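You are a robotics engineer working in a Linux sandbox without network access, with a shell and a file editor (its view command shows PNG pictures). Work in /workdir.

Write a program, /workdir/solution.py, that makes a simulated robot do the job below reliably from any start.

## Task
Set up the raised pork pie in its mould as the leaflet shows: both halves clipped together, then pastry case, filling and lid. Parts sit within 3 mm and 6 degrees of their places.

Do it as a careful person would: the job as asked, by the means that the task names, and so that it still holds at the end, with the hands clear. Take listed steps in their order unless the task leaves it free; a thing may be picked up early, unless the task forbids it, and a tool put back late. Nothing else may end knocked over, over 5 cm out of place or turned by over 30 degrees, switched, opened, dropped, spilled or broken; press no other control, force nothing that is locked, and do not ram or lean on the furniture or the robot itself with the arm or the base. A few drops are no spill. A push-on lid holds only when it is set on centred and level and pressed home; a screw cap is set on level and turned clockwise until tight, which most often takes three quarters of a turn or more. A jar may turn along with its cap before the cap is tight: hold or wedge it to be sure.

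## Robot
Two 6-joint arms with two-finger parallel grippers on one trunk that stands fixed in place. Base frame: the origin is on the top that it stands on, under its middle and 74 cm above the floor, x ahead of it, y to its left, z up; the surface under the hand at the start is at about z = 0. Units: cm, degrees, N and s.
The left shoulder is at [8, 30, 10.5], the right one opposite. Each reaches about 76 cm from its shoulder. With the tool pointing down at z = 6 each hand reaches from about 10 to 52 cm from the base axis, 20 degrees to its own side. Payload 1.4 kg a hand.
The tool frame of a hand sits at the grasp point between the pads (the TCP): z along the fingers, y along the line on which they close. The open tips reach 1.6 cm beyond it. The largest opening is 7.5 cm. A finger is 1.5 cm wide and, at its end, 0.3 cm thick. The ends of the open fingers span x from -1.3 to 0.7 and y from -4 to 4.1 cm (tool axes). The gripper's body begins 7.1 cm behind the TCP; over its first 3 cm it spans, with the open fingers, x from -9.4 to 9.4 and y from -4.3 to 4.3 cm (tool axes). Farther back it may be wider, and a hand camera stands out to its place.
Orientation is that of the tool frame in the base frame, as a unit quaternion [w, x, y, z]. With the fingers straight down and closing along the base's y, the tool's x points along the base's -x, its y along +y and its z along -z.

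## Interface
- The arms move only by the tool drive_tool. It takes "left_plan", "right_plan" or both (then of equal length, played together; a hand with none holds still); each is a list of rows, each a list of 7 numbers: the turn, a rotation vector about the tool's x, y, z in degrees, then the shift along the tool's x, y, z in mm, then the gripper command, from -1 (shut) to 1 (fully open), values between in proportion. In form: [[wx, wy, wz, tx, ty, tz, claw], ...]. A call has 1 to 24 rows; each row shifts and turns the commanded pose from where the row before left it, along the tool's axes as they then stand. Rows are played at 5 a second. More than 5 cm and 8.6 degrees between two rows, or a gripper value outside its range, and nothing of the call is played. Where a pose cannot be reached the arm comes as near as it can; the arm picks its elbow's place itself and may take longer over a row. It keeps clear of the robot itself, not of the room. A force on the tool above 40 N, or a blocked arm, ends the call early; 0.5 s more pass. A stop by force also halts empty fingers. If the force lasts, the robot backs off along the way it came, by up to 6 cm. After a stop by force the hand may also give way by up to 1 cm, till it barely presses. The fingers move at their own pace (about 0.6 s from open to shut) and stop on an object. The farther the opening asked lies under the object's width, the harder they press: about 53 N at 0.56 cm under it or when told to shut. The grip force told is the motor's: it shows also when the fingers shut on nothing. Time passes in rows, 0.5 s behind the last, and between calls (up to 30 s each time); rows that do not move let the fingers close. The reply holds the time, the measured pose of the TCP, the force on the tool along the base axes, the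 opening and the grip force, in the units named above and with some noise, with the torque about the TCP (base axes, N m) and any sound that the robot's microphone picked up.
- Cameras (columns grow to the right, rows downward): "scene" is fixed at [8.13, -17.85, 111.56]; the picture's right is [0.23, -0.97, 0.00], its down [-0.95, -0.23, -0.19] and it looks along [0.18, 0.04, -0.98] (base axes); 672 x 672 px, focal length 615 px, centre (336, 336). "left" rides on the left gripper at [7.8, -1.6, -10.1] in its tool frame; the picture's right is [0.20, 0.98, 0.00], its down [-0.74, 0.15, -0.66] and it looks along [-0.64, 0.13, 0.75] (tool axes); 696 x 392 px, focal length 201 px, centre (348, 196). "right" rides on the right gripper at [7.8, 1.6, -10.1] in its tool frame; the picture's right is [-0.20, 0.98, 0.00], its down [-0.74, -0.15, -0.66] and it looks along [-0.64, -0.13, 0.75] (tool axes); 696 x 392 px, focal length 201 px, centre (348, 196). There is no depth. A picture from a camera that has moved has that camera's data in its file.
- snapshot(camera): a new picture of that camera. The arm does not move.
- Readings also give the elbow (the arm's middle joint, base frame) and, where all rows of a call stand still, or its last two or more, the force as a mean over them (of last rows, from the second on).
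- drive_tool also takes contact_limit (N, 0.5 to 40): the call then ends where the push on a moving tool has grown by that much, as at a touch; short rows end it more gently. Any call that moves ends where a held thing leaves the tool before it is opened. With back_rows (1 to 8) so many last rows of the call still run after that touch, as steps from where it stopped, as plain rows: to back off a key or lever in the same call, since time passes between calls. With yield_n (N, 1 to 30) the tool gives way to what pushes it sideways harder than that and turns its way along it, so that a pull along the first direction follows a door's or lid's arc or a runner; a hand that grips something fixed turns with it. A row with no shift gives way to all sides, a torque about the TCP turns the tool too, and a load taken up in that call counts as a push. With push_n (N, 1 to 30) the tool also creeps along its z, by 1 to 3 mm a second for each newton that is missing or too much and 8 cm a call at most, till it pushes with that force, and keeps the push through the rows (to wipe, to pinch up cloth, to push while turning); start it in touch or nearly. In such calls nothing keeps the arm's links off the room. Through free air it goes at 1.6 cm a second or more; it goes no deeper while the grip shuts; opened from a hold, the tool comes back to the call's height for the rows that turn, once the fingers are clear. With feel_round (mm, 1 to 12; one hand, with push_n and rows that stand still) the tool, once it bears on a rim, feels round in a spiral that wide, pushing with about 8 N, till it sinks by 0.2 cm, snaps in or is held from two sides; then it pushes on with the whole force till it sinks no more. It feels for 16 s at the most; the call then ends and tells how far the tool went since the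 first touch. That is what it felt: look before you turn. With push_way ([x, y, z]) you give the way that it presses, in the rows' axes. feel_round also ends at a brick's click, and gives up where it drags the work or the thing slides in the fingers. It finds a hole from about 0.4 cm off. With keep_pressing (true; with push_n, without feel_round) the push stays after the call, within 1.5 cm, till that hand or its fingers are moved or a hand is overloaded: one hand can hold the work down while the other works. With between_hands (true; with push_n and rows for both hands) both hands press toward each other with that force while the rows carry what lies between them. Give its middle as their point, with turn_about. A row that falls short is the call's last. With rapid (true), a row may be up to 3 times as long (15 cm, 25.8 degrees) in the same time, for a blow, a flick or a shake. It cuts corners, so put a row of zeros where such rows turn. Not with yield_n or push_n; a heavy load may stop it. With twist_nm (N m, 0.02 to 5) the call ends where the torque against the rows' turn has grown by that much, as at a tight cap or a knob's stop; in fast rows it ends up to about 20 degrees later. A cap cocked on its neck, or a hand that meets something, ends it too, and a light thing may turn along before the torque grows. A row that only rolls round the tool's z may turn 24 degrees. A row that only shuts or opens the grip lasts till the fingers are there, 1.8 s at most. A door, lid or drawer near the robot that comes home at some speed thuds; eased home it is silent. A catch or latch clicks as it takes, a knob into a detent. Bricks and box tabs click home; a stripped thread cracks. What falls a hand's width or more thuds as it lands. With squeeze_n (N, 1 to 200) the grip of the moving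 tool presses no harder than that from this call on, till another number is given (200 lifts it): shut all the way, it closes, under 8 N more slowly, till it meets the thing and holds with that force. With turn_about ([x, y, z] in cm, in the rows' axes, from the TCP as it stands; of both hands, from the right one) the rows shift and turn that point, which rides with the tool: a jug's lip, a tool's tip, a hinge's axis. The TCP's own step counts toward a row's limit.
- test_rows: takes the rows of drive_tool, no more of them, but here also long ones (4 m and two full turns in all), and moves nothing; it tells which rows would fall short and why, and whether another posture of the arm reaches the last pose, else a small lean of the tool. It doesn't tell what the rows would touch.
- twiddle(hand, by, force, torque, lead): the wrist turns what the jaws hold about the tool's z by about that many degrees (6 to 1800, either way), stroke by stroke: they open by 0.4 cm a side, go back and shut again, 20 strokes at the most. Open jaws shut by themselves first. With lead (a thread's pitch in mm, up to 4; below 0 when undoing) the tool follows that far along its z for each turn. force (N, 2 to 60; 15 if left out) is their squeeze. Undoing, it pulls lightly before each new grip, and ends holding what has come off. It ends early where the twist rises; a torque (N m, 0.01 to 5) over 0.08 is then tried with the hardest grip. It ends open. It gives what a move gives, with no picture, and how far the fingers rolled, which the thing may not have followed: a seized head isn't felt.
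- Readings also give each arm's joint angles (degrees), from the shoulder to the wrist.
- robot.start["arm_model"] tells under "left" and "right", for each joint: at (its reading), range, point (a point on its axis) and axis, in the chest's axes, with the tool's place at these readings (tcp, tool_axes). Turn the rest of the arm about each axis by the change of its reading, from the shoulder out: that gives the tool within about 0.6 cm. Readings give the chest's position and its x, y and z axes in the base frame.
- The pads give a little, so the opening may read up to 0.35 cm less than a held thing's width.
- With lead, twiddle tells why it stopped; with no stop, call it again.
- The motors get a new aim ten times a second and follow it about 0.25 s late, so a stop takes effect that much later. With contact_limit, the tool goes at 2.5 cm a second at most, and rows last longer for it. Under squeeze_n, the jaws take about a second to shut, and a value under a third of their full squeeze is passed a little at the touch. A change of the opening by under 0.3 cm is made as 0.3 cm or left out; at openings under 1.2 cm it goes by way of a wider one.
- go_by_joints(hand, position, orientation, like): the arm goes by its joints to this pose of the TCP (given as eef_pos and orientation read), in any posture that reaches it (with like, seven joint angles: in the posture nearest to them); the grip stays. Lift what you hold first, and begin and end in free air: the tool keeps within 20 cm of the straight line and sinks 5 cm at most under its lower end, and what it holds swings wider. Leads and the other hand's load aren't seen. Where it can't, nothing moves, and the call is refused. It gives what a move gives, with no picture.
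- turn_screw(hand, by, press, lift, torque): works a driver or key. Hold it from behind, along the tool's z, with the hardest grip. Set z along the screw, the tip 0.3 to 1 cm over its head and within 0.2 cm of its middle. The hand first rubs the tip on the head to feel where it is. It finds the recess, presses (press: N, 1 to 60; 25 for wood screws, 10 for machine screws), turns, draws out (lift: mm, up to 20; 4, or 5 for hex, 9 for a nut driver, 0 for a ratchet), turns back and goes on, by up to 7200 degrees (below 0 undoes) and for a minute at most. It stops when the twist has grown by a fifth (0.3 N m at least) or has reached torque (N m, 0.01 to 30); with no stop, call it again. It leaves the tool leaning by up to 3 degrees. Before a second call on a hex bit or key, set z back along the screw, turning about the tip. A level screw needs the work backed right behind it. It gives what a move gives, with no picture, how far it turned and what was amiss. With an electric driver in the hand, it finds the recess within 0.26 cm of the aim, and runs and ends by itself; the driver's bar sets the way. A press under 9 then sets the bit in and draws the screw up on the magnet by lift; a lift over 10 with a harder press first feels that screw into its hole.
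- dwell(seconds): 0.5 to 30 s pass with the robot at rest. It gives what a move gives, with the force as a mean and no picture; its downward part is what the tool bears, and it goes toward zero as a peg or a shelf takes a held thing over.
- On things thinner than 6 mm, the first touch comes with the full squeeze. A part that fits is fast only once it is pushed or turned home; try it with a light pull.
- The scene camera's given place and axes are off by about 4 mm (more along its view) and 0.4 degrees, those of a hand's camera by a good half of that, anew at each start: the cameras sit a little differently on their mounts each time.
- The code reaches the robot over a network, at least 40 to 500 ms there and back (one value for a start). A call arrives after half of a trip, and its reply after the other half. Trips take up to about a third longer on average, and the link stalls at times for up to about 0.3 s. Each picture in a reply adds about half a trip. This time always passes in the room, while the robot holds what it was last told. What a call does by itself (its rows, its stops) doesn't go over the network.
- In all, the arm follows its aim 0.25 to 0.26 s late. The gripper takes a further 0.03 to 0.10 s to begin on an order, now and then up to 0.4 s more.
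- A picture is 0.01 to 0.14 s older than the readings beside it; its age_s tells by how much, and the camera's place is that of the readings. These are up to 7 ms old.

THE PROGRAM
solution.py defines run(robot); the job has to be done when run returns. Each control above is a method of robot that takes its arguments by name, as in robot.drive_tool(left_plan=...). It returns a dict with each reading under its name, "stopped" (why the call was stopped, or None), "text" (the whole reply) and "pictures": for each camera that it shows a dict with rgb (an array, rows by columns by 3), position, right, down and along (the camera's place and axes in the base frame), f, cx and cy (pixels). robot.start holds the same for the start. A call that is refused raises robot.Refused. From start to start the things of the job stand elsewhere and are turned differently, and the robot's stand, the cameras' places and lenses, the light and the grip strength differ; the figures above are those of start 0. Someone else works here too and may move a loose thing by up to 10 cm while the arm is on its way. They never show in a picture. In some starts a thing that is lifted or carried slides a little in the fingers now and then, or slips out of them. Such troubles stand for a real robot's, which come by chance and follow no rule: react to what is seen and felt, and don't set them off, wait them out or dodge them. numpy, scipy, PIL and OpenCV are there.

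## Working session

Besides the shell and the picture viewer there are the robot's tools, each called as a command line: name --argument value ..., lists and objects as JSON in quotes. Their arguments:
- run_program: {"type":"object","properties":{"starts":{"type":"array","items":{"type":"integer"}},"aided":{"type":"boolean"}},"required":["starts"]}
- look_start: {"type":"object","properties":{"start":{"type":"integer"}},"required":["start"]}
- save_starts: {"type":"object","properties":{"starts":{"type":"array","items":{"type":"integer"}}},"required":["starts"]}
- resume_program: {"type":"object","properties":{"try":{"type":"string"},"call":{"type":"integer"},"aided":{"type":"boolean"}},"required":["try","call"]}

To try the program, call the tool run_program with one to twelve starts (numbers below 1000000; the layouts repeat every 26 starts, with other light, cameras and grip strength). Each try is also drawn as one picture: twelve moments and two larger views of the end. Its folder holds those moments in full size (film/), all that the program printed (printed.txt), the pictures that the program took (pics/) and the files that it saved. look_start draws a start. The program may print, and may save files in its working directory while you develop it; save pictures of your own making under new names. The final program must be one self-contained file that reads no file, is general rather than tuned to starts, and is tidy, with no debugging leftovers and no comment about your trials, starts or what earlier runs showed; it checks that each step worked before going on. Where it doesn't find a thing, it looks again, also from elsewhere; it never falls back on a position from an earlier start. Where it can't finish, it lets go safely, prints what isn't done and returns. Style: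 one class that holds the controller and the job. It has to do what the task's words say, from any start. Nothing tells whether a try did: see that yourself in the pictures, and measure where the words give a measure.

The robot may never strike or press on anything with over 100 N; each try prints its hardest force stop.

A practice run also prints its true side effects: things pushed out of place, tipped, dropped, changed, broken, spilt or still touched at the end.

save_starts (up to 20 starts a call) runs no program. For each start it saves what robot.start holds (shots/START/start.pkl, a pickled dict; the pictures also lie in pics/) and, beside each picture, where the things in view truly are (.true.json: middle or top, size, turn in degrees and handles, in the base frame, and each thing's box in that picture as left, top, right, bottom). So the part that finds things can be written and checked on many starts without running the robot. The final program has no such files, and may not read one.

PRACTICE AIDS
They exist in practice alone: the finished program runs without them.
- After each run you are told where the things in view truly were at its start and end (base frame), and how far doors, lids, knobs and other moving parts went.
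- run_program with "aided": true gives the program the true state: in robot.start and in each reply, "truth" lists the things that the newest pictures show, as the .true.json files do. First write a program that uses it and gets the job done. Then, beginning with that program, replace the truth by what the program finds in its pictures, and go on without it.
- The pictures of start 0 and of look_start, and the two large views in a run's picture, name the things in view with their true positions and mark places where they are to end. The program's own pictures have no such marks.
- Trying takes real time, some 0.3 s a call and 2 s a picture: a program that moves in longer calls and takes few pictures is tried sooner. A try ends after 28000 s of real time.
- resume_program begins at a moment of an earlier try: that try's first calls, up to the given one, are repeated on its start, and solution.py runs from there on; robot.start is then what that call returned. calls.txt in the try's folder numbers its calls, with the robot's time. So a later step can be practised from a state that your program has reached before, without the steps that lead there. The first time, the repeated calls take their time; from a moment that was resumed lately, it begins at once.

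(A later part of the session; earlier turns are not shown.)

```bash
cd /workdir && wc -l src/*.py && cat src/a_geometry.py src/b_shapes.py
```

```text
  210 src/a_geometry.py
  286 src/b_shapes.py
  264 src/c_vision.py
  419 src/d_see.py
  211 src/e_move.py
  192 src/f_plan.py
  300 src/g_job.py
 1882 total
"""Sets up a raised pork pie: two mould halves, two clips, pastry case, filling and lid.

Things are found by laying the outlines of their shapes on the edges in the pictures. Each
picture from a hand also locates that hand over the red board, which corrects the arm's
readings. Lengths are in cm, angles in degrees, and a pose is a 4 x 4 matrix.
"""
import itertools
import math
from types import SimpleNamespace as Record

import cv2
import numpy as np
from scipy.spatial import ConvexHull
from scipy.spatial.transform import Rotation


# ---------------------------------------------------------------- poses

UP = np.array([0, 0, 1.0])


def rot(vector):
    return cv2.Rodrigues(np.radians(np.asarray(vector, float)))[0]


def rotvec(pose):
    return np.degrees(Rotation.from_matrix(pose[:3, :3]).as_rotvec())


def frame(position=(0, 0, 0), turn=None):
    pose = np.eye(4)
    pose[:3, 3] = position
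    if turn is not None:
        pose[:3, :3] = rot(turn)
    return pose


def spin(x=0, y=0, z=0):
    return frame(turn=(x, y, z))


def shift(x=0, y=0, z=0):
    return frame((x, y, z))


def inv(pose):
    inverse = np.eye(4)
    inverse[:3, :3] = pose[:3, :3].T
    inverse[:3, 3] = -pose[:3, :3].T @ pose[:3, 3]
    return inverse


def apply(pose, points):
    return np.asarray(points) @ pose[:3, :3].T + pose[:3, 3]


def norm(vectors):
    return np.linalg.norm(vectors, axis=-1)


def unit(vectors):
    return vectors / (norm(vectors)[..., None] + 1e-12)


def turned_about(pose, point, turn):
    """The pose turned by a rotation vector of the room about a point of the room."""
    return frame(point, turn) @ frame(-np.asarray(point)) @ pose


def swung(pose, point, start, end):
    """The pose turned about a point, so that one direction of the room goes over into another."""
    axis = np.cross(start, end)
    return turned_about(pose, point, unit(axis) * math.degrees(math.atan2(norm(axis), start @ end)))


def apart(first, second):
    """Distance and angle between two poses."""
    step = inv(first) @ second
    return norm(step[:3, 3]), norm(rotvec(step))


def heading(pose):
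    return math.degrees(math.atan2(pose[1, 0], pose[0, 0]))


def tilt(pose):
    return math.degrees(math.acos(np.clip(pose[2, 2], -1, 1)))


def levelled(pose, height):
    return frame((*pose[:2, 3], height), (0, 0, heading(pose)))


def laid_flat(pose, point):
    """The pose turned about a point till the steepest of its axes is vertical."""
    axis = np.abs(pose[2, :3]).argmax()
    return swung(pose, point, pose[:3, axis] * np.sign(pose[2, axis]), UP)


def is_flat(pose):
    return np.abs(pose[2, :3]).max() > math.cos(math.radians(1.5))


def ramp(value, low, high):
    return np.clip((value - low) / (high - low), 0, 1)


def square_grid(half, step):
    marks = np.arange(-half, half + step / 2, step)
    return np.array([(x, y, 0) for x in marks for y in marks])


def eased(length, pace, braking):
    """Shares of a way, in steps up to `pace` long that grow from a creep and shrink to one."""
    for count in itertools.count(2):
        steps = np.minimum(pace, 0.25 * np.minimum(1.7 ** np.arange(count),
                                                   braking ** np.arange(count)[::-1]))
        if steps.sum() >= length:
            return np.cumsum(steps) / steps.sum()


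# ---------------------------------------------------------------- arms

# Joints: turret, shoulder, elbow, wrist pitch, wrist side, wrist roll.
JOINT_LOW = np.array([-140, -80, 28, -88, -88, -118.0])
JOINT_HIGH = np.array([140, 110, 170, 88, 88, 118.0])
FRICTION = np.array([0.27, 0.5, 0.55, 0.35, 0.3, 0.4])  # how far a joint trails its aim
RUN_UP = 0.6  # a joint that sticks makes no turn shorter than this
SHOULDER, WRIST = [1], [3, 4, 5]
POINTING_DOWN = np.diag([-1.0, 1, -1, 1])


def arm_geometry(start, side):
    model = start['arm_model'][side]
    points = np.array(model['point']) + start['chest position']
    tool = frame(np.array(model['tcp']) + start['chest position'])
    tool[:3, :3] = np.array(model['tool_axes']).T
    roll_axis = np.array(model['axis'][6])
    wrist = points[6] + roll_axis * ((points[5] - points[6]) @ roll_axis)
    upper, fore = points[3] - points[1], points[4] - points[3]
    return Record(foot=np.r_[points[0, :2], points[1, 2]], out=norm((points[1] - points[0])[:2]),
                  upper=norm(upper), fore=norm(fore), link=norm(wrist - points[4]),
                  bend=math.degrees(math.acos(unit(upper) @ unit(fore))) - model['at'][3],
                  wrist=apply(inv(tool), wrist))


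def joints_for(arm, pose):
    """Joint angles for a pose of the tool; out of reach, the elbow comes out past its limit."""
    x, y, z = (pose[:3, :3] @ arm.wrist + pose[:3, 3] - arm.foot).tolist()
    turret = math.atan2(y, x)
    c, s = math.cos(turret), math.sin(turret)
    radial, sideways, up = (np.array([[c, s, 0], [-s, c, 0], [0, 0, 1]]) @ pose[:3, :3]).tolist()
    pitch = (math.atan2(radial[2], up[2]) + 0.5) % math.tau - 0.5
    c, s = math.cos(pitch), math.sin(pitch)
    side = -math.asin(max(-1, min(1, sideways[2])))
    roll = math.atan2(s * up[1] - c * radial[1], c * radial[0] - s * up[0])
    reach, rise = math.hypot(x, y) - arm.out - arm.link * s, z - arm.link * c
    fold = (reach ** 2 + rise ** 2 - arm.upper ** 2 - arm.fore ** 2) / (2 * arm.upper * arm.fore)
    fold = math.acos(max(-1, min(1, fold)))
    shoulder = math.atan2(reach, rise) - math.atan2(
        arm.fore * math.sin(fold), arm.upper + arm.fore * math.cos(fold))
    elbow = fold - math.radians(arm.bend)
    return np.degrees([turret, shoulder, elbow, pitch - shoulder - elbow, side, roll])


def links_at(arm, joints):
    """Frames of the upper arm, forearm, wrist link and tool."""
    upper = frame(arm.foot, (0, 0, joints[0])) @ frame((arm.out, 0, 0), (0, joints[1], 0))
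    fore = upper @ frame((0, 0, arm.upper), (0, joints[2] + arm.bend, 0))
    link = fore @ frame((0, 0, arm.fore), (0, joints[3] - arm.bend, 0))
    wrist = link @ frame((0, 0, arm.link), (joints[4], 0, 0)) @ spin(z=joints[5])
    return upper, fore, link, wrist @ frame(-arm.wrist)


def tool_at(arm, joints):
    return links_at(arm, joints)[-1]


def slack(arm, pose):
    """How far the joint nearest to a limit is from it at this pose."""
    joints = joints_for(arm, pose)
    return min((joints - JOINT_LOW).min(), (JOINT_HIGH - joints).min())


def within_reach(arm, pose, margin=3):
    """The pose, leaning away from the arm's foot as far as it takes to reach it."""
    turret = math.radians(joints_for(arm, pose)[0])
    axis = np.array([math.sin(turret), -math.cos(turret), 0])
    for lean in range(0, 46, 3):
        leaning = turned_about(pose, pose[:3, 3], lean * axis)
        if slack(arm, leaning) >= margin:
            return leaning
    return pose


def poses_between(arm, start, end, shares):
    """Poses on the way: the tool swings round the arm's foot and turns as the joints do."""
    ends = []
    for pose in (start, end):
        x, y, z = pose[:3, 3] - arm.foot
        ends.append(np.r_[math.atan2(y, x), math.hypot(x, y), z, joints_for(arm, pose)])
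    poses = []
    for share in shares:
        bearing, radius, height, *joints = ends[0] + share * (ends[1] - ends[0])
        pose = tool_at(arm, joints)
        pose[:3, 3] = arm.foot + (radius * math.cos(bearing), radius * math.sin(bearing), height)
        poses.append(within_reach(arm, pose, margin=0))
    return poses


# ---------------------------------------------------------------- shapes

def oval(a, b, z, corners=32):
    angles = np.arange(corners) * math.tau / corners
    return np.c_[a * np.cos(angles), b * np.sin(angles), np.full(corners, z)]


def ovals(*sizes):
    return [oval(*size) for size in sizes]


def rounded(a, b, z, radius):
    angles = np.radians(np.concatenate([90 * k + np.linspace(0, 90, 5) for k in range(4)]))
    signs = np.repeat([(1, 1), (-1, 1), (-1, -1), (1, -1)], 5, axis=0)
    points = signs * (a - radius, b - radius) + radius * np.c_[np.cos(angles), np.sin(angles)]
    return np.c_[points, np.full(20, z)]


def oblong(x0, x1, y0, y1, z):
    return np.array([(x0, y0, z), (x1, y0, z), (x1, y1, z), (x0, y1, z)], float)


def block(x0, x1, y0, y1, z0, z1):
    return [oblong(x0, x1, y0, y1, z0), oblong(x0, x1, y0, y1, z1)]


def solid(*lofts, crease=35, cue=None, rim_only=False):
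    """A mesh of closed pieces, each skinned over a list of rings.

    The cue rates the colours on both sides of an edge in a picture as this thing's border.
    """
    corners, faces = np.zeros((0, 3)), np.zeros((0, 3), int)
    for rings in lofts:
        n, points = len(rings[0]), np.vstack(rings)
        last = len(points) - n
        skin = [(0, i + 1, i) for i in range(1, n - 1)]
        skin += [(last, last + i, last + i + 1) for i in range(1, n - 1)]
        for a in range(last):
            b = a - a % n + (a + 1) % n
            skin += [(a, b, b + n), (a, b + n, a + n)]
        skin = np.array(skin)
        if np.linalg.det(points[skin]).sum() < 0:
            skin = skin[:, ::-1]
        corners, faces = np.vstack([corners, points]), np.vstack([faces, skin + len(corners)])
    a, b, c = corners[faces].transpose(1, 0, 2)
    normals = unit(np.cross(b - a, c - a))
    neighbours = {}
    for index, face in enumerate(faces.tolist()):
        for i in range(3):
            neighbours.setdefault(tuple(sorted((face[i], face[i - 1]))), []).append(index)
    edges, sides = np.array(list(neighbours)), np.array(list(neighbours.values()))
    flatness = (normals[sides[:, 0]] * normals[sides[:, 1]]).sum(1)
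    bent = flatness < 0.99999
    middle = (corners.min(0) + corners.max(0)) / 2
    return Record(corners=corners, faces=faces, normals=normals, levels=(normals * a).sum(1),
                  edges=edges[bent], sides=sides[bent], cue=cue, rim_only=rim_only,
                  sharp=flatness[bent] < math.cos(math.radians(crease)),
                  middle=middle, size=np.ptp(corners, axis=0), radius=norm(corners - middle).max())


def squashed(mesh, axis, ratio):
    stretch = np.eye(3) + (ratio - 1) * np.outer(axis, axis)
    corners = mesh.middle + (mesh.corners - mesh.middle) @ stretch
    normals = unit(mesh.normals @ np.linalg.inv(stretch))
    levels = (normals * corners[mesh.faces[:, 0]]).sum(1)
    return Record(**{**vars(mesh), 'corners': corners, 'normals': normals, 'levels': levels})


def surface_points(mesh, spacing=0.4):
    points = []
    for a, b, c in mesh.corners[mesh.faces]:
        steps = np.linspace(0, 1, int(max(norm(b - a), norm(c - a)) / spacing * 1.5) + 2)
        u, v = (grid.ravel()[:, None] for grid in np.meshgrid(steps, steps))
        points.append(a + u * (b - a) + u * v * (c - b))
    points = np.vstack(points)
    return points[np.unique(np.round(points / spacing), axis=0, return_index=True)[1]]


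def redness(colour):
    return (colour[..., 0] - np.maximum(colour[..., 1], colour[..., 2])) / (colour[..., 0] + 12)


def yellowness(colour):
    return (np.minimum(colour[..., 0], colour[..., 1]) - colour[..., 2]) / (colour[..., 0] + 12)


def is_red(colour):
    return ramp(redness(colour), 0.24, 0.36)


def is_pastry(colour):
    return ramp(yellowness(colour), 0.07, 0.12) * ramp(redness(colour), 0.28, 0.18)


def is_meat(colour):
    red = redness(colour)
    return ramp(red, 0.08, 0.14) * ramp(red, 0.41, 0.33) * ramp(yellowness(colour), 0.12, 0.07)


def is_brass(colour):
    return ramp(yellowness(colour), 0.1, 0.2)


def is_steel(colour):
    return 1 - is_pastry(colour)


def board_border(inside, outside):
    darker = ramp(outside[..., 0] / (inside[..., 0] + 1), 0.85, 0.72)
    return is_red(inside) * np.maximum(1 - is_red(outside), darker)


def plate_border(inside, outside):
    return (1 - is_red(inside)) * (0.3 + 0.7 * is_red(outside))


def meat_border(inside, outside):
    paler = ramp((inside[..., 1] + 8) / (outside[..., 1] + 8), 1.08, 1.3)
    return np.maximum(is_meat(inside) * (1 - 0.7 * is_meat(outside)), paler * is_red(outside))


def finger_border(inside, outside):
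    return ramp(inside.max(-1), 110, 80) * ramp(outside.max(-1) - inside.max(-1), 10, 30)


def half_mesh():
    angles = np.linspace(0, math.pi, 21)[1:-1]
    inner = [(6.6, 0), (4.5, 0), *zip(4.5 * np.cos(angles), 3.1 * np.sin(angles))]
    outer = [(6.6, 0.2), (4.7, 0.2), *zip(4.7 * np.cos(angles), 3.3 * np.sin(angles))]
    inner += [(-4.5, 0), (-6.6, 0)]
    outer += [(-4.7, 0.2), (-6.6, 0.2)]
    return solid([np.array([(*i, 0), (*o, 0), (*o, 5.2), (*i, 5.2)]) for i, o in zip(inner, outer)])


def clip_mesh():
    """A capped channel, open toward -x, whose jaws taper at the foot."""
    outer = [(-0.8, 0.6), (0.8, 0.6), (0.8, -0.6), (-0.8, -0.6)]
    inner = [(-0.8, 0.3, 0.5), (0.5, 0.3, 0.2), (0.5, -0.3, 0.2), (-0.8, -0.3, 0.5)]
    return solid([np.array([i, (*o, 0), (*o, 5.3), (*i[:2], 5.3)]) for i, o in zip(inner, outer)],
                 block(-0.8, 0.8, -0.6, 0.6, 5.3, 5.6))


def lid_mesh():
    """A plug under a fluted disc with a six-sided chimney."""
    def flutes(z):
        return np.where(np.arange(48)[:, None] % 2, oval(4.32, 2.92, z, 48), oval(4.59, 3.19, z, 48))

    return solid([oval(3.8, 2.4, 0, 48), oval(3.8, 2.4, 0.7, 48), flutes(0.7), flutes(1.3),
                  oval(0.5, 0.5, 1.3, 48)],
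                 [oval(r, r, z, 6) for r, z in [(0.97, 1.3), (0.97, 2.8), (0.64, 2.8), (0.64, 1.31)]],
                 crease=80)


def finger_mesh(side, margin=0.0):
    sections = [(1.59 + margin, -0.48, 0.33, 0.31), (1.44, -0.77, 0.57, 0.24),
                (-0.4, -2.24, 0.55, 0.57), (-2, -3.27, 0.67, 0.91), (-4, -4.73, 0.64, 1.82)]
    if margin:
        sections.append((-7, -9, 1.1, 2))
    return solid([oblong(back - margin, front + margin, 0, side * (thick + margin), z)
                  for z, back, front, thick in sections], cue=finger_border, rim_only=True)


def hand_boxes(opening):
    """Low and high corners of boxes that enclose the fingers, body, camera and wrist."""
    boxes = [(-9.9, 1.4, -4.4, 4.4, -12, -6.5), (1.4, 10.2, -4, 4, -13, -7),
             (-9, 0, -4.5, 4.5, -22, -12)]
    for back, thick, z0, z1 in [(-1.1, 0.33, 1, 1.6), (-1.7, 0.45, 0.3, 1), (-2.2, 0.6, -0.4, 0.3),
                                (-3.3, 0.9, -2, -0.4), (-4.8, 1.8, -4, -2), (-7, 2, -5.5, -4),
                                (-9.6, 2, -8, -5.5)]:
        near, far = opening / 2, opening / 2 + thick
        boxes += [(back, 0.65, near, far, z0, z1), (back, 0.65, -far, -near, z0, z1)]
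    boxes = np.array(boxes)
    return boxes[:, 0::2], boxes[:, 1::2]


def box_gap(low, high, points):
    """Distance from the nearest point to the nearest box, counted up to 3 cm."""
    points = points[((points > low.min(0) - 3) & (points < high.max(0) + 3)).all(1)][:, None]
    return norm(np.maximum(0, np.maximum(low - points, points - high))).min(initial=3)


def meets_itself(arm, tool):
    """Whether the gripper's body or its camera comes too near the arm's foot or upper arm."""
    upper = links_at(arm, joints_for(arm, tool))[0]
    low, high = hand_boxes(0)
    for link, length, margins in ((upper, 21, (4.9, 2.2)), (frame(arm.foot), -10.5, (7.9, 3.5))):
        axis = apply(inv(tool) @ link, np.linspace((0, 0, 0), length * UP, 12))
        gaps = norm(np.maximum(0, np.maximum(low[:2] - axis[:, None], axis[:, None] - high[:2])))
        if (gaps < margins).any():
            return True
    return False


ON_ITS_SIDE, ON_ITS_BACK = spin(x=90), spin(x=-90)
LEANS = (-10, 0, -20, 10, -30, -45, 20, 32)


def pinches(point, across, depth, width, opening, cost=0):
    """Ways to close the fingers along the heading `across`, `depth` deep below a top point."""
    side_view = np.array([(back + share * (0.57 - back), 0, z) for share in (0, 1)
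                          for z in np.arange(1.5, -2, -0.05) for back in [0.8 * z - 1.92]])
    grips = []
    for lean, turn in itertools.product(LEANS, (-90, 90)):
        tool = POINTING_DOWN @ spin(y=lean)
        x, _, z = apply(tool, side_view).T
        touching = x[z < z.min() + depth]
        tool[:3, 3] = -(touching.min() + touching.max()) / 2, 0, -z.min() - depth
        grips.append(Record(pose=frame(point, (0, 0, across + turn)) @ tool, width=width,
                            opening=opening, cost=cost + ((lean + 8) / 15) ** 2))
    return grips


def end_pinches(mesh, depth, x=0.0, rest=ON_ITS_SIDE):
    """Ways to take a thing that has fallen over by its top and its foot."""
    length, top = mesh.size[2], apply(rest, mesh.corners)[:, 2].max()
    grips = pinches((x, apply(rest, mesh.middle)[1], top), 90, depth, length, length + 2)
    return [Record(**{**vars(grip), 'pose': inv(rest) @ grip.pose}) for grip in grips]


def half_grips():
    grips = []
    for angle, cost in [(90, 0), (70, 2), (110, 2), (50, 6), (130, 6)]:
        c, s = math.cos(math.radians(angle)), math.sin(math.radians(angle))
        across = math.degrees(math.atan2(s / 3.2, c / 4.6))
        grips += pinches((4.6 * c, 3.2 * s, 5.2), across, 2.2, 0.2, 2.6, cost)
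    return grips


def kind(name, mesh, tint, reversible=False, **traits):
    """What all things of one sort share.

    twins, flips: turns that leave it looking the same; rests: its turns standing and fallen over;
    grips, lying_grips, spare_grips: poses of the tool on it; squeeze: the grip's force in N;
    topple: a tilt from which it falls onto its foot;
    mouth, drop: its heights over its place where it enters and where it is let go;
    leeway: how well it has to be lined up; play: the spread of its pose in the fingers.
    """
    defaults = dict(twins=[np.eye(4), spin(z=180)], tinted=0.8, rests=[np.eye(4)], grips=[],
                    lying_grips=[], spare_grips=[])
    points = surface_points(mesh)
    return Record(name=name, mesh=mesh, tint=tint, points=points, centre=points.mean(0),
                  flips=[np.eye(4)] + reversible * [shift(z=mesh.size[2]) @ spin(y=180)],
                  **{**defaults, **traits})


BOARD_TOP = 1.5
BOARD = solid(block(-27.88, 27.88, -13.88, 13.88, 1.49, BOARD_TOP), cue=board_border, rim_only=True)
BOARD_ROUGH = solid(block(-28, 28, -14, 14, 0, BOARD_TOP), rim_only=True,
                    cue=lambda inside, outside: is_red(inside) * (1 - is_red(outside)))
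FINGERS = {side: finger_mesh(side) for side in (1, -1)}
FINGER_COVERS = {side: finger_mesh(side, margin=0.15) for side in (1, -1)}
HAND_COVER = solid(block(-9.6, 1.2, -5.6, 5.6, -21, -5.6))
LINK_COVER = solid(block(-5.5, 5.5, -5.5, 5.5, -5, 30))
FOOT_COVER = solid(block(-5, 5, -5.5, 5.5, -10.5, 0), block(-5, 5, -11, 11, -10.5, -10))
POLE = solid([oval(5.5, 5.5, 0, 12), oval(5.5, 5.5, 6, 12)], [oval(3, 3, 6, 8), oval(3, 3, 70, 8)])

PLATE_MESH = solid([rounded(8, 4.5, z, 2) for z in (0.29, 0.3)], cue=plate_border, rim_only=True)
HALF_MESH = half_mesh()
CASE_MESH = solid(ovals((4.18, 2.78, 0), (4.38, 2.98, 0.2), (4.38, 2.98, 5.6), (4, 2.6, 5.6),
                        (4, 2.6, 0.5)), crease=50)
FILLING_MESH = solid(ovals((3.09, 1.72, 0), (3.64, 2.27, 0.5), (3.64, 2.27, 3.55),
                           (3.14, 1.77, 4.1)), cue=meat_border, rim_only=True)

BASE = kind('mould base', PLATE_MESH, lambda colour: 1 - is_red(colour))
HALF = kind('mould half', HALF_MESH, is_steel, reversible=True, twins=[np.eye(4)],
            rests=[np.eye(4), ON_ITS_SIDE, ON_ITS_BACK], grips=half_grips(),
            lying_grips=end_pinches(HALF_MESH, 0.9) + [
                grip for x in (-5.3, 5.3) for grip in end_pinches(HALF_MESH, 0.9, x, ON_ITS_BACK)],
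            squeeze=200, topple=21, mouth=0.5, drop=0.1, play=(0.06, 0.03, 0.08, 2.5, 2, 1))
CLIP = kind('mould clip', clip_mesh(), is_brass, twins=[np.eye(4)], tinted=0.3,
            rests=[np.eye(4), spin(y=90)], grips=pinches((0, 0, 5.6), 90, 1.8, 1.2, 3),
            squeeze=200, mouth=5.2, drop=0.05, leeway=0.14, play=(0.03, 0.03, 0.06, 1, 1, 1))
CASE = kind('pastry case', CASE_MESH, is_pastry, rests=[np.eye(4), ON_ITS_SIDE],
            grips=pinches((0, 0, 5.6), 90, 1.4, 6, 7.5), lying_grips=end_pinches(CASE_MESH, 1.6),
            squeeze=5, topple=20, mouth=4.9, drop=1.1, leeway=0.1,
            play=(0.03, 0.03, 0.06, 1.5, 2, 3))
FILLING = kind('pork filling', FILLING_MESH, is_meat, reversible=True,
               rests=[np.eye(4), ON_ITS_SIDE], grips=pinches((0, 0, 4.1), 90, 1.5, 4.54, 6.6),
               spare_grips=pinches((0, 0, 4.1), 0, 1.9, 7.28, 7.5, cost=8),
               lying_grips=end_pinches(FILLING_MESH, 1.6), squeeze=5, topple=28, mouth=5.1,
               drop=2.7, leeway=0.15, play=(0.02, 0.03, 0.06, 1.5, 0.5, 2))
LID = kind('pastry lid', lid_mesh(), is_pastry,
           grips=[grip for across in (90, 30, 150)
                  for grip in pinches((0, 0, 2.8), across, 1.2, 1.9, 4)],
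           squeeze=5, mouth=0.7, drop=0.05, leeway=0.1, play=(0.03, 0.03, 0.06, 1.5, 1.5, 2))
```

```bash
cd /workdir && cat src/c_vision.py
```

```text
# ---------------------------------------------------------------- pictures

def white_balance(rgb):
    """Gains that make the light, nearly colourless parts of a picture grey."""
    pixels = rgb[::4, ::4].reshape(-1, 3).astype(np.float32)
    bright = pixels.max(1)
    pale = pixels[(bright > 70) & (bright < 245) & (pixels.min(1) > 0.65 * bright)]
    gains = np.median(pale.mean(1, keepdims=True) / pale, axis=0) if len(pale) > 50 else np.ones(3)
    return gains.astype(np.float32)


def view_of(picture, gains):
    """A picture with its camera.

    `riders` (in the camera's frame) and `blockers` hide what is behind them; a `mask` does, too.
    """
    pose = frame(picture['position'])
    u, _, w = np.linalg.svd(np.array([picture['right'], picture['down'], picture['along']]).T)
    pose[:3, :3] = u @ w
    image = cv2.GaussianBlur(picture['rgb'].astype(np.float32) * gains, (0, 0), 0.6)
    return Record(pose=pose, focal=picture['f'], image=image, riders=[], blockers=[], mask=None,
                  centre=np.array([picture['cx'], picture['cy']]) - 0.5)


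def pixels_of(view, points):
    """Where points of the camera's frame lie in the picture."""
    return points[..., :2] / np.maximum(points[..., 2:], 0.5) * view.focal + view.centre


def sample(image, pixels):
    pixels = pixels.astype(np.float32)
    return cv2.remap(image, pixels[..., 0], pixels[..., 1], cv2.INTER_LINEAR,
                     borderMode=cv2.BORDER_REPLICATE)


def hidden_by(mesh, pose, points):
    """Which points lie behind the mesh; both are given in the camera's frame."""
    hidden = np.zeros(len(points), bool)
    near = norm(np.cross(unit(points), apply(pose, mesh.middle))) < mesh.radius
    if near.any():
        facing = mesh.normals @ inv(pose)[:3, 3] - mesh.levels > 1e-3
        triangles = apply(pose, mesh.corners)[mesh.faces[facing]]
        shares = np.linalg.inv(triangles.transpose(0, 2, 1)).reshape(-1, 3) @ points[near].T
        shares = shares.reshape(len(triangles), 3, near.sum())
        behind = shares.sum(1) > 1 + 0.12 / norm(points[near])
        hidden[near] = ((shares.min(1) > 0) & behind).any(0)
    return hidden


def in_sight(view, points, blockers):
    """Which points of the room show in the picture."""
    to_camera = inv(view.pose)
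    points = apply(to_camera, points)
    pixels = pixels_of(view, points)
    limits = np.array(view.image.shape[1::-1]) - 4
    shown = (points[:, 2] > 2) & (pixels > 3).all(1) & (pixels < limits).all(1)
    if view.mask is not None:
        shown[shown] = view.mask[tuple(pixels[shown].round().astype(int).T[::-1])] > 0
    for mesh, pose in view.riders + [(mesh, to_camera @ pose) for mesh, pose in blockers]:
        shown[shown] = ~hidden_by(mesh, pose, points[shown])
    return shown


def outline(view, mesh, pose, step=3.0):
    """Points, `step` pixels apart, and directions along the edges that face the camera."""
    eye = apply(inv(pose), view.pose[:3, 3])
    facing = (mesh.normals @ eye > mesh.levels)[mesh.sides]
    drawn = facing[:, 0] != facing[:, 1]
    if not mesh.rim_only:
        drawn |= mesh.sharp & facing.any(1)
    starts, ends = mesh.corners[mesh.edges[drawn]].transpose(1, 0, 2)
    lengths = norm(ends - starts) * view.focal / np.maximum(norm((starts + ends) / 2 - eye), 8)
    along = np.r_[0, np.cumsum(lengths)]
    marks = np.arange(step / 2, along[-1], step)
    edge = np.searchsorted(along, marks) - 1
    points = starts[edge] + ((marks - along[edge]) / lengths[edge])[:, None] * (ends - starts)[edge]
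    directions = unit(ends - starts)[edge]
    outward = mesh.normals[mesh.sides[drawn]].sum(1)[edge]
    directions[(np.cross(points - eye, directions) * outward).sum(1) < 0] *= -1
    unhidden = ~hidden_by(mesh, inv(view.pose) @ pose, apply(inv(view.pose) @ pose, points))
    return points[unhidden], directions[unhidden]


def edge_normals(view, pose, points, directions):
    """The outline's points in the camera's frame, and its outward normals in the picture."""
    pose = inv(view.pose) @ pose
    points = apply(pose, points)
    return points, unit(np.cross(points, directions @ pose[:3, :3].T)[:, :2])


def nearest_edges(view, pixels, normals, reach, cue):
    """How far along each normal the best edge lies, and how clear it is (0 to 1)."""
    steps = np.arange(-2 * reach - 3, 2 * reach + 3.01, 0.5)
    line = pixels[:, None] + steps[:, None] * normals[:, None]
    aside = normals[:, None, ::-1] * (1, -1)
    colours = sum(sample(view.image, line + side * aside) for side in (-1, 0, 1)) / 3
    slope = norm(colours[:, 2:] - colours[:, :-2])
    before, here, after = slope[:, 2:-4], slope[:, 3:-3], slope[:, 4:-2]
    clarity = here / (here + 8) * ((here >= before) & (here > after) & (here > 2.5))
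    if cue:
        clarity = clarity * cue(colours[:, :-8], colours[:, 8:])
    steps = steps[4:-4]
    best = np.arange(len(pixels)), (clarity * np.exp(-0.5 * (steps / reach) ** 2)).argmax(1)
    curve = np.minimum(before[best] - 2 * here[best] + after[best], -1e-3)
    between = np.clip(0.25 * (before[best] - after[best]) / curve, -0.25, 0.25)
    return steps[best[1]] + between, clarity[best]


def body(mesh, pose, doubt, pivot=None, start=None):
    """An unknown pose: `doubt` is its spread along and about the axes of the pivot frame."""
    if pivot is None:
        pivot = frame(apply(pose, mesh.middle))
    return Record(mesh=mesh, guess=pose, pose=pose if start is None else start, pivot=pivot,
                  weight=1 / np.square(doubt), support=0.0, shown=0.0, agreement=np.zeros(0),
                  rates=np.zeros((0, 6)))


def pixel_rates(view, mover, points, normals):
    """How far the points move along the normals for each cm and degree of the mover."""
    to_pivot = inv(mover.pivot) @ view.pose
    rates = np.c_[normals, -(normals * points[:, :2]).sum(1) / points[:, 2]]
    rates = rates * (view.focal / points[:, 2:]) @ to_pivot[:3, :3].T
    return np.c_[rates, np.radians(np.cross(apply(to_pivot, points), rates))]


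def fit(view, bodies, reaches, camera=None):
    """Moves the bodies, and the camera if it is given as one, till outlines and edges agree.

    Each body is left with its `support` by edges and the share of its outline that is `shown`.
    """
    movers = bodies + ([camera] if camera else [])
    weights = np.concatenate([mover.weight for mover in movers])
    for turn, reach in enumerate(reaches):
        if turn % 3 == 0:
            for one in bodies:
                points, directions = outline(view, one.mesh, one.pose)
                others = [(other.mesh, other.pose) for other in bodies if other is not one]
                shown = in_sight(view, apply(one.pose, points), view.blockers + others)
                one.outline = points[shown], directions[shown]
                one.shown, one.support = shown.sum() / max(len(shown), 1), 0.0
        seen, rates, offsets, clarities = [], [], [], []
        for index, one in enumerate(bodies):
            if len(one.outline[0]) < 4:
                continue
            points, normals = edge_normals(view, one.pose, *one.outline)
            offset, clarity = nearest_edges(view, pixels_of(view, points), normals, reach,
                                            one.mesh.cue)
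            rate = np.zeros((len(points), len(weights)))
            rate[:, 6 * index:6 * index + 6] = pixel_rates(view, one, points, normals)
            if camera:
                rate[:, -6:] = -pixel_rates(view, camera, points, normals)
            seen.append(one)
            rates.append(rate)
            offsets.append(offset)
            clarities.append(clarity)
        if not seen:
            return
        rate, offset, clarity = (np.concatenate(rows) for rows in (rates, offsets, clarities))
        strays = [inv(mover.pivot) @ mover.pose @ inv(mover.guess) @ mover.pivot for mover in movers]
        stray = np.concatenate([np.r_[pose[:3, 3], rotvec(pose)] for pose in strays])
        step = np.zeros(len(weights))
        for scale in (1, 0.6, 0.4):
            trust = clarity / (reach * (1 + ((offset - rate @ step) / (scale * reach)) ** 2)) ** 2
            step = np.linalg.solve((rate.T * trust) @ rate + np.diag(weights),
                                   (rate.T * trust) @ offset - weights * stray)
        for mover, move in zip(movers, step.reshape(-1, 6)):
            mover.pose = mover.pivot @ frame(move[:3], move[3:]) @ inv(mover.pivot) @ mover.pose
        if camera:
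            view.pose = camera.pose
        for one, rate, offset, clarity in zip(seen, rates, offsets, clarities):
            one.agreement = clarity * np.exp(-0.5 * ((offset - rate @ step) / 0.7) ** 2)
            one.support, one.rates = one.agreement.mean(), rate


def tint_share(view, kind, pose):
    """How much of what shows of a thing at this pose has its colour."""
    points = apply(pose, kind.mesh.middle + 0.92 * (kind.points[::7] - kind.mesh.middle))
    points = points[in_sight(view, points, view.blockers)]
    if not len(points):
        return 0.0
    pixels = pixels_of(view, apply(inv(view.pose), points))
    return float(kind.tint(sample(view.image, pixels[None])).mean())


def unexplained(view, known, board):
    """A mask of the picture without the known things, the board's border and other long lines."""
    mask = np.ones(view.image.shape[:2], np.float32)
    to_camera = inv(view.pose)
    for mesh, pose in view.riders + [(mesh, to_camera @ pose) for mesh, pose in known]:
        corners = apply(pose, mesh.corners)
        if corners[:, 2].min() > 1:
            hull = cv2.convexHull(pixels_of(view, corners).round().astype(np.int32))
            cv2.fillConvexPoly(mask, hull, 0)
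    border = apply(to_camera @ board, outline(view, BOARD_ROUGH, board, step=1.5)[0])
    for pixel in pixels_of(view, border[border[:, 2] > 1]).round().astype(int).tolist():
        cv2.circle(mask, pixel, 1, 0, -1)
    length = 17 * view.focal / min(norm((board - view.pose)[:3, 3]), 1.3 * view.pose[2, 3])
    lines = cv2.HoughLinesP(cv2.Canny(np.clip(view.image, 0, 255).astype(np.uint8), 25, 50), 1,
                            math.pi / 720, int(0.5 * length), None, length, 6)
    for x0, y0, x1, y1 in [] if lines is None else lines.reshape(-1, 4).tolist():
        cv2.line(mask, (x0, y0), (x1, y1), 0, 2)
    return cv2.erode(mask, np.ones((3, 3)))


def edge_maps(view, blur):
    """How clear the edges are in each of eight directions."""
    dx, dy = (cv2.Sobel(view.image, cv2.CV_32F, *order) / 8 for order in ((1, 0), (0, 1)))
    slopes = np.array([norm(dx * math.cos(angle) + dy * math.sin(angle))
                       for angle in np.arange(8) * math.pi / 8])
    strongest = slopes.max(0) + 1e-6
    clarity = ramp(slopes / strongest, 0.75, 0.97) * ramp(strongest, 2, 16) ** 0.7 * view.mask
    return np.array([cv2.GaussianBlur(layer, (0, 0), blur) for layer in clarity.astype(np.float32)])


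def likely_poses(view, kind, spots, spacing, at_rest, count):
    """The poses near the spots, standing or lying, that best explain edges and colours."""
    to_camera = inv(view.pose)
    scale = view.focal / norm(np.mean(spots, axis=0) - view.pose[:3, 3])
    edges = edge_maps(view, blur=max(1.0, 0.22 * scale))
    tint = kind.tint(view.image) * view.mask
    limits = np.array(tint.shape[::-1]) - 1

    def lookup(points, offsets):
        pixels = pixels_of(view, points + (offsets @ to_camera[:3, :3].T)[:, None])
        return tuple(np.clip(pixels.round().astype(int), 0, limits).transpose(2, 0, 1)[::-1])

    promise = (cv2.GaussianBlur(edges.sum(0), (0, 0), 2 * scale)
               * cv2.GaussianBlur(tint, (0, 0), 2 * scale))
    promise = promise[lookup(apply(to_camera, [(0, 0, 3)]), spots)][:, 0]
    edges -= 0.7 * edges.mean(0)
    grid = square_grid(spacing / 2, 0.4)
    inner = kind.points[::len(kind.points) // 25]
    found = []
    for spot, rest in itertools.product(spots[np.argsort(-promise)[:4 * count]], kind.rests):
        for yaw in range(0, 360 // len(kind.twins if rest[2, 2] > 0.5 else kind.flips), 10):
            flat = frame(spot, (0, 0, yaw)) @ rest @ frame(-kind.centre)
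            poses = [at_rest(kind, flat)]
            if spacing > 2 and not is_flat(poses[0]):
                poses.append(shift(z=BOARD_TOP - apply(flat, kind.mesh.corners)[:, 2].min()) @ flat)
            for pose in poses:
                points, normals = edge_normals(view, pose, *outline(view, kind.mesh, pose, 0.6 * scale))
                layers = np.round(np.arctan2(*normals.T[::-1]) * 8 / math.pi).astype(int) % 8
                scores = edges[(layers, *lookup(points, grid))].sum(1) / max(len(points), 1)
                scores *= 0.1 + tint[lookup(apply(to_camera @ pose, inner), grid)].mean(1)
                found.append((scores.max(), frame(grid[scores.argmax()]) @ pose))
    best = []
    for _, pose in sorted(found, key=lambda entry: -entry[0]):
        if all(gap > 1.5 or angle > 25 for gap, angle in (apart(pose, other) for other in best)):
            best.append(pose)
            if len(best) == count:
                break
    return best


def rated_fit(view, kind, guess, doubt, reach):
    """A guess refined by edges up to `reach` cm off, with a `rating` between 0 and 1."""
    scale = view.focal / norm(guess[:3, 3] - view.pose[:3, 3])
    found = body(kind.mesh, guess, doubt)
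    fit(view, [found], np.maximum(1, reach * scale * np.array([1, 0.7, 0.5, 0.3, 0.15, 0])))
    found.rating = (found.support * min(1, found.shown / 0.6)
                    * min(1, tint_share(view, kind, found.pose) / kind.tinted))
    return found
```

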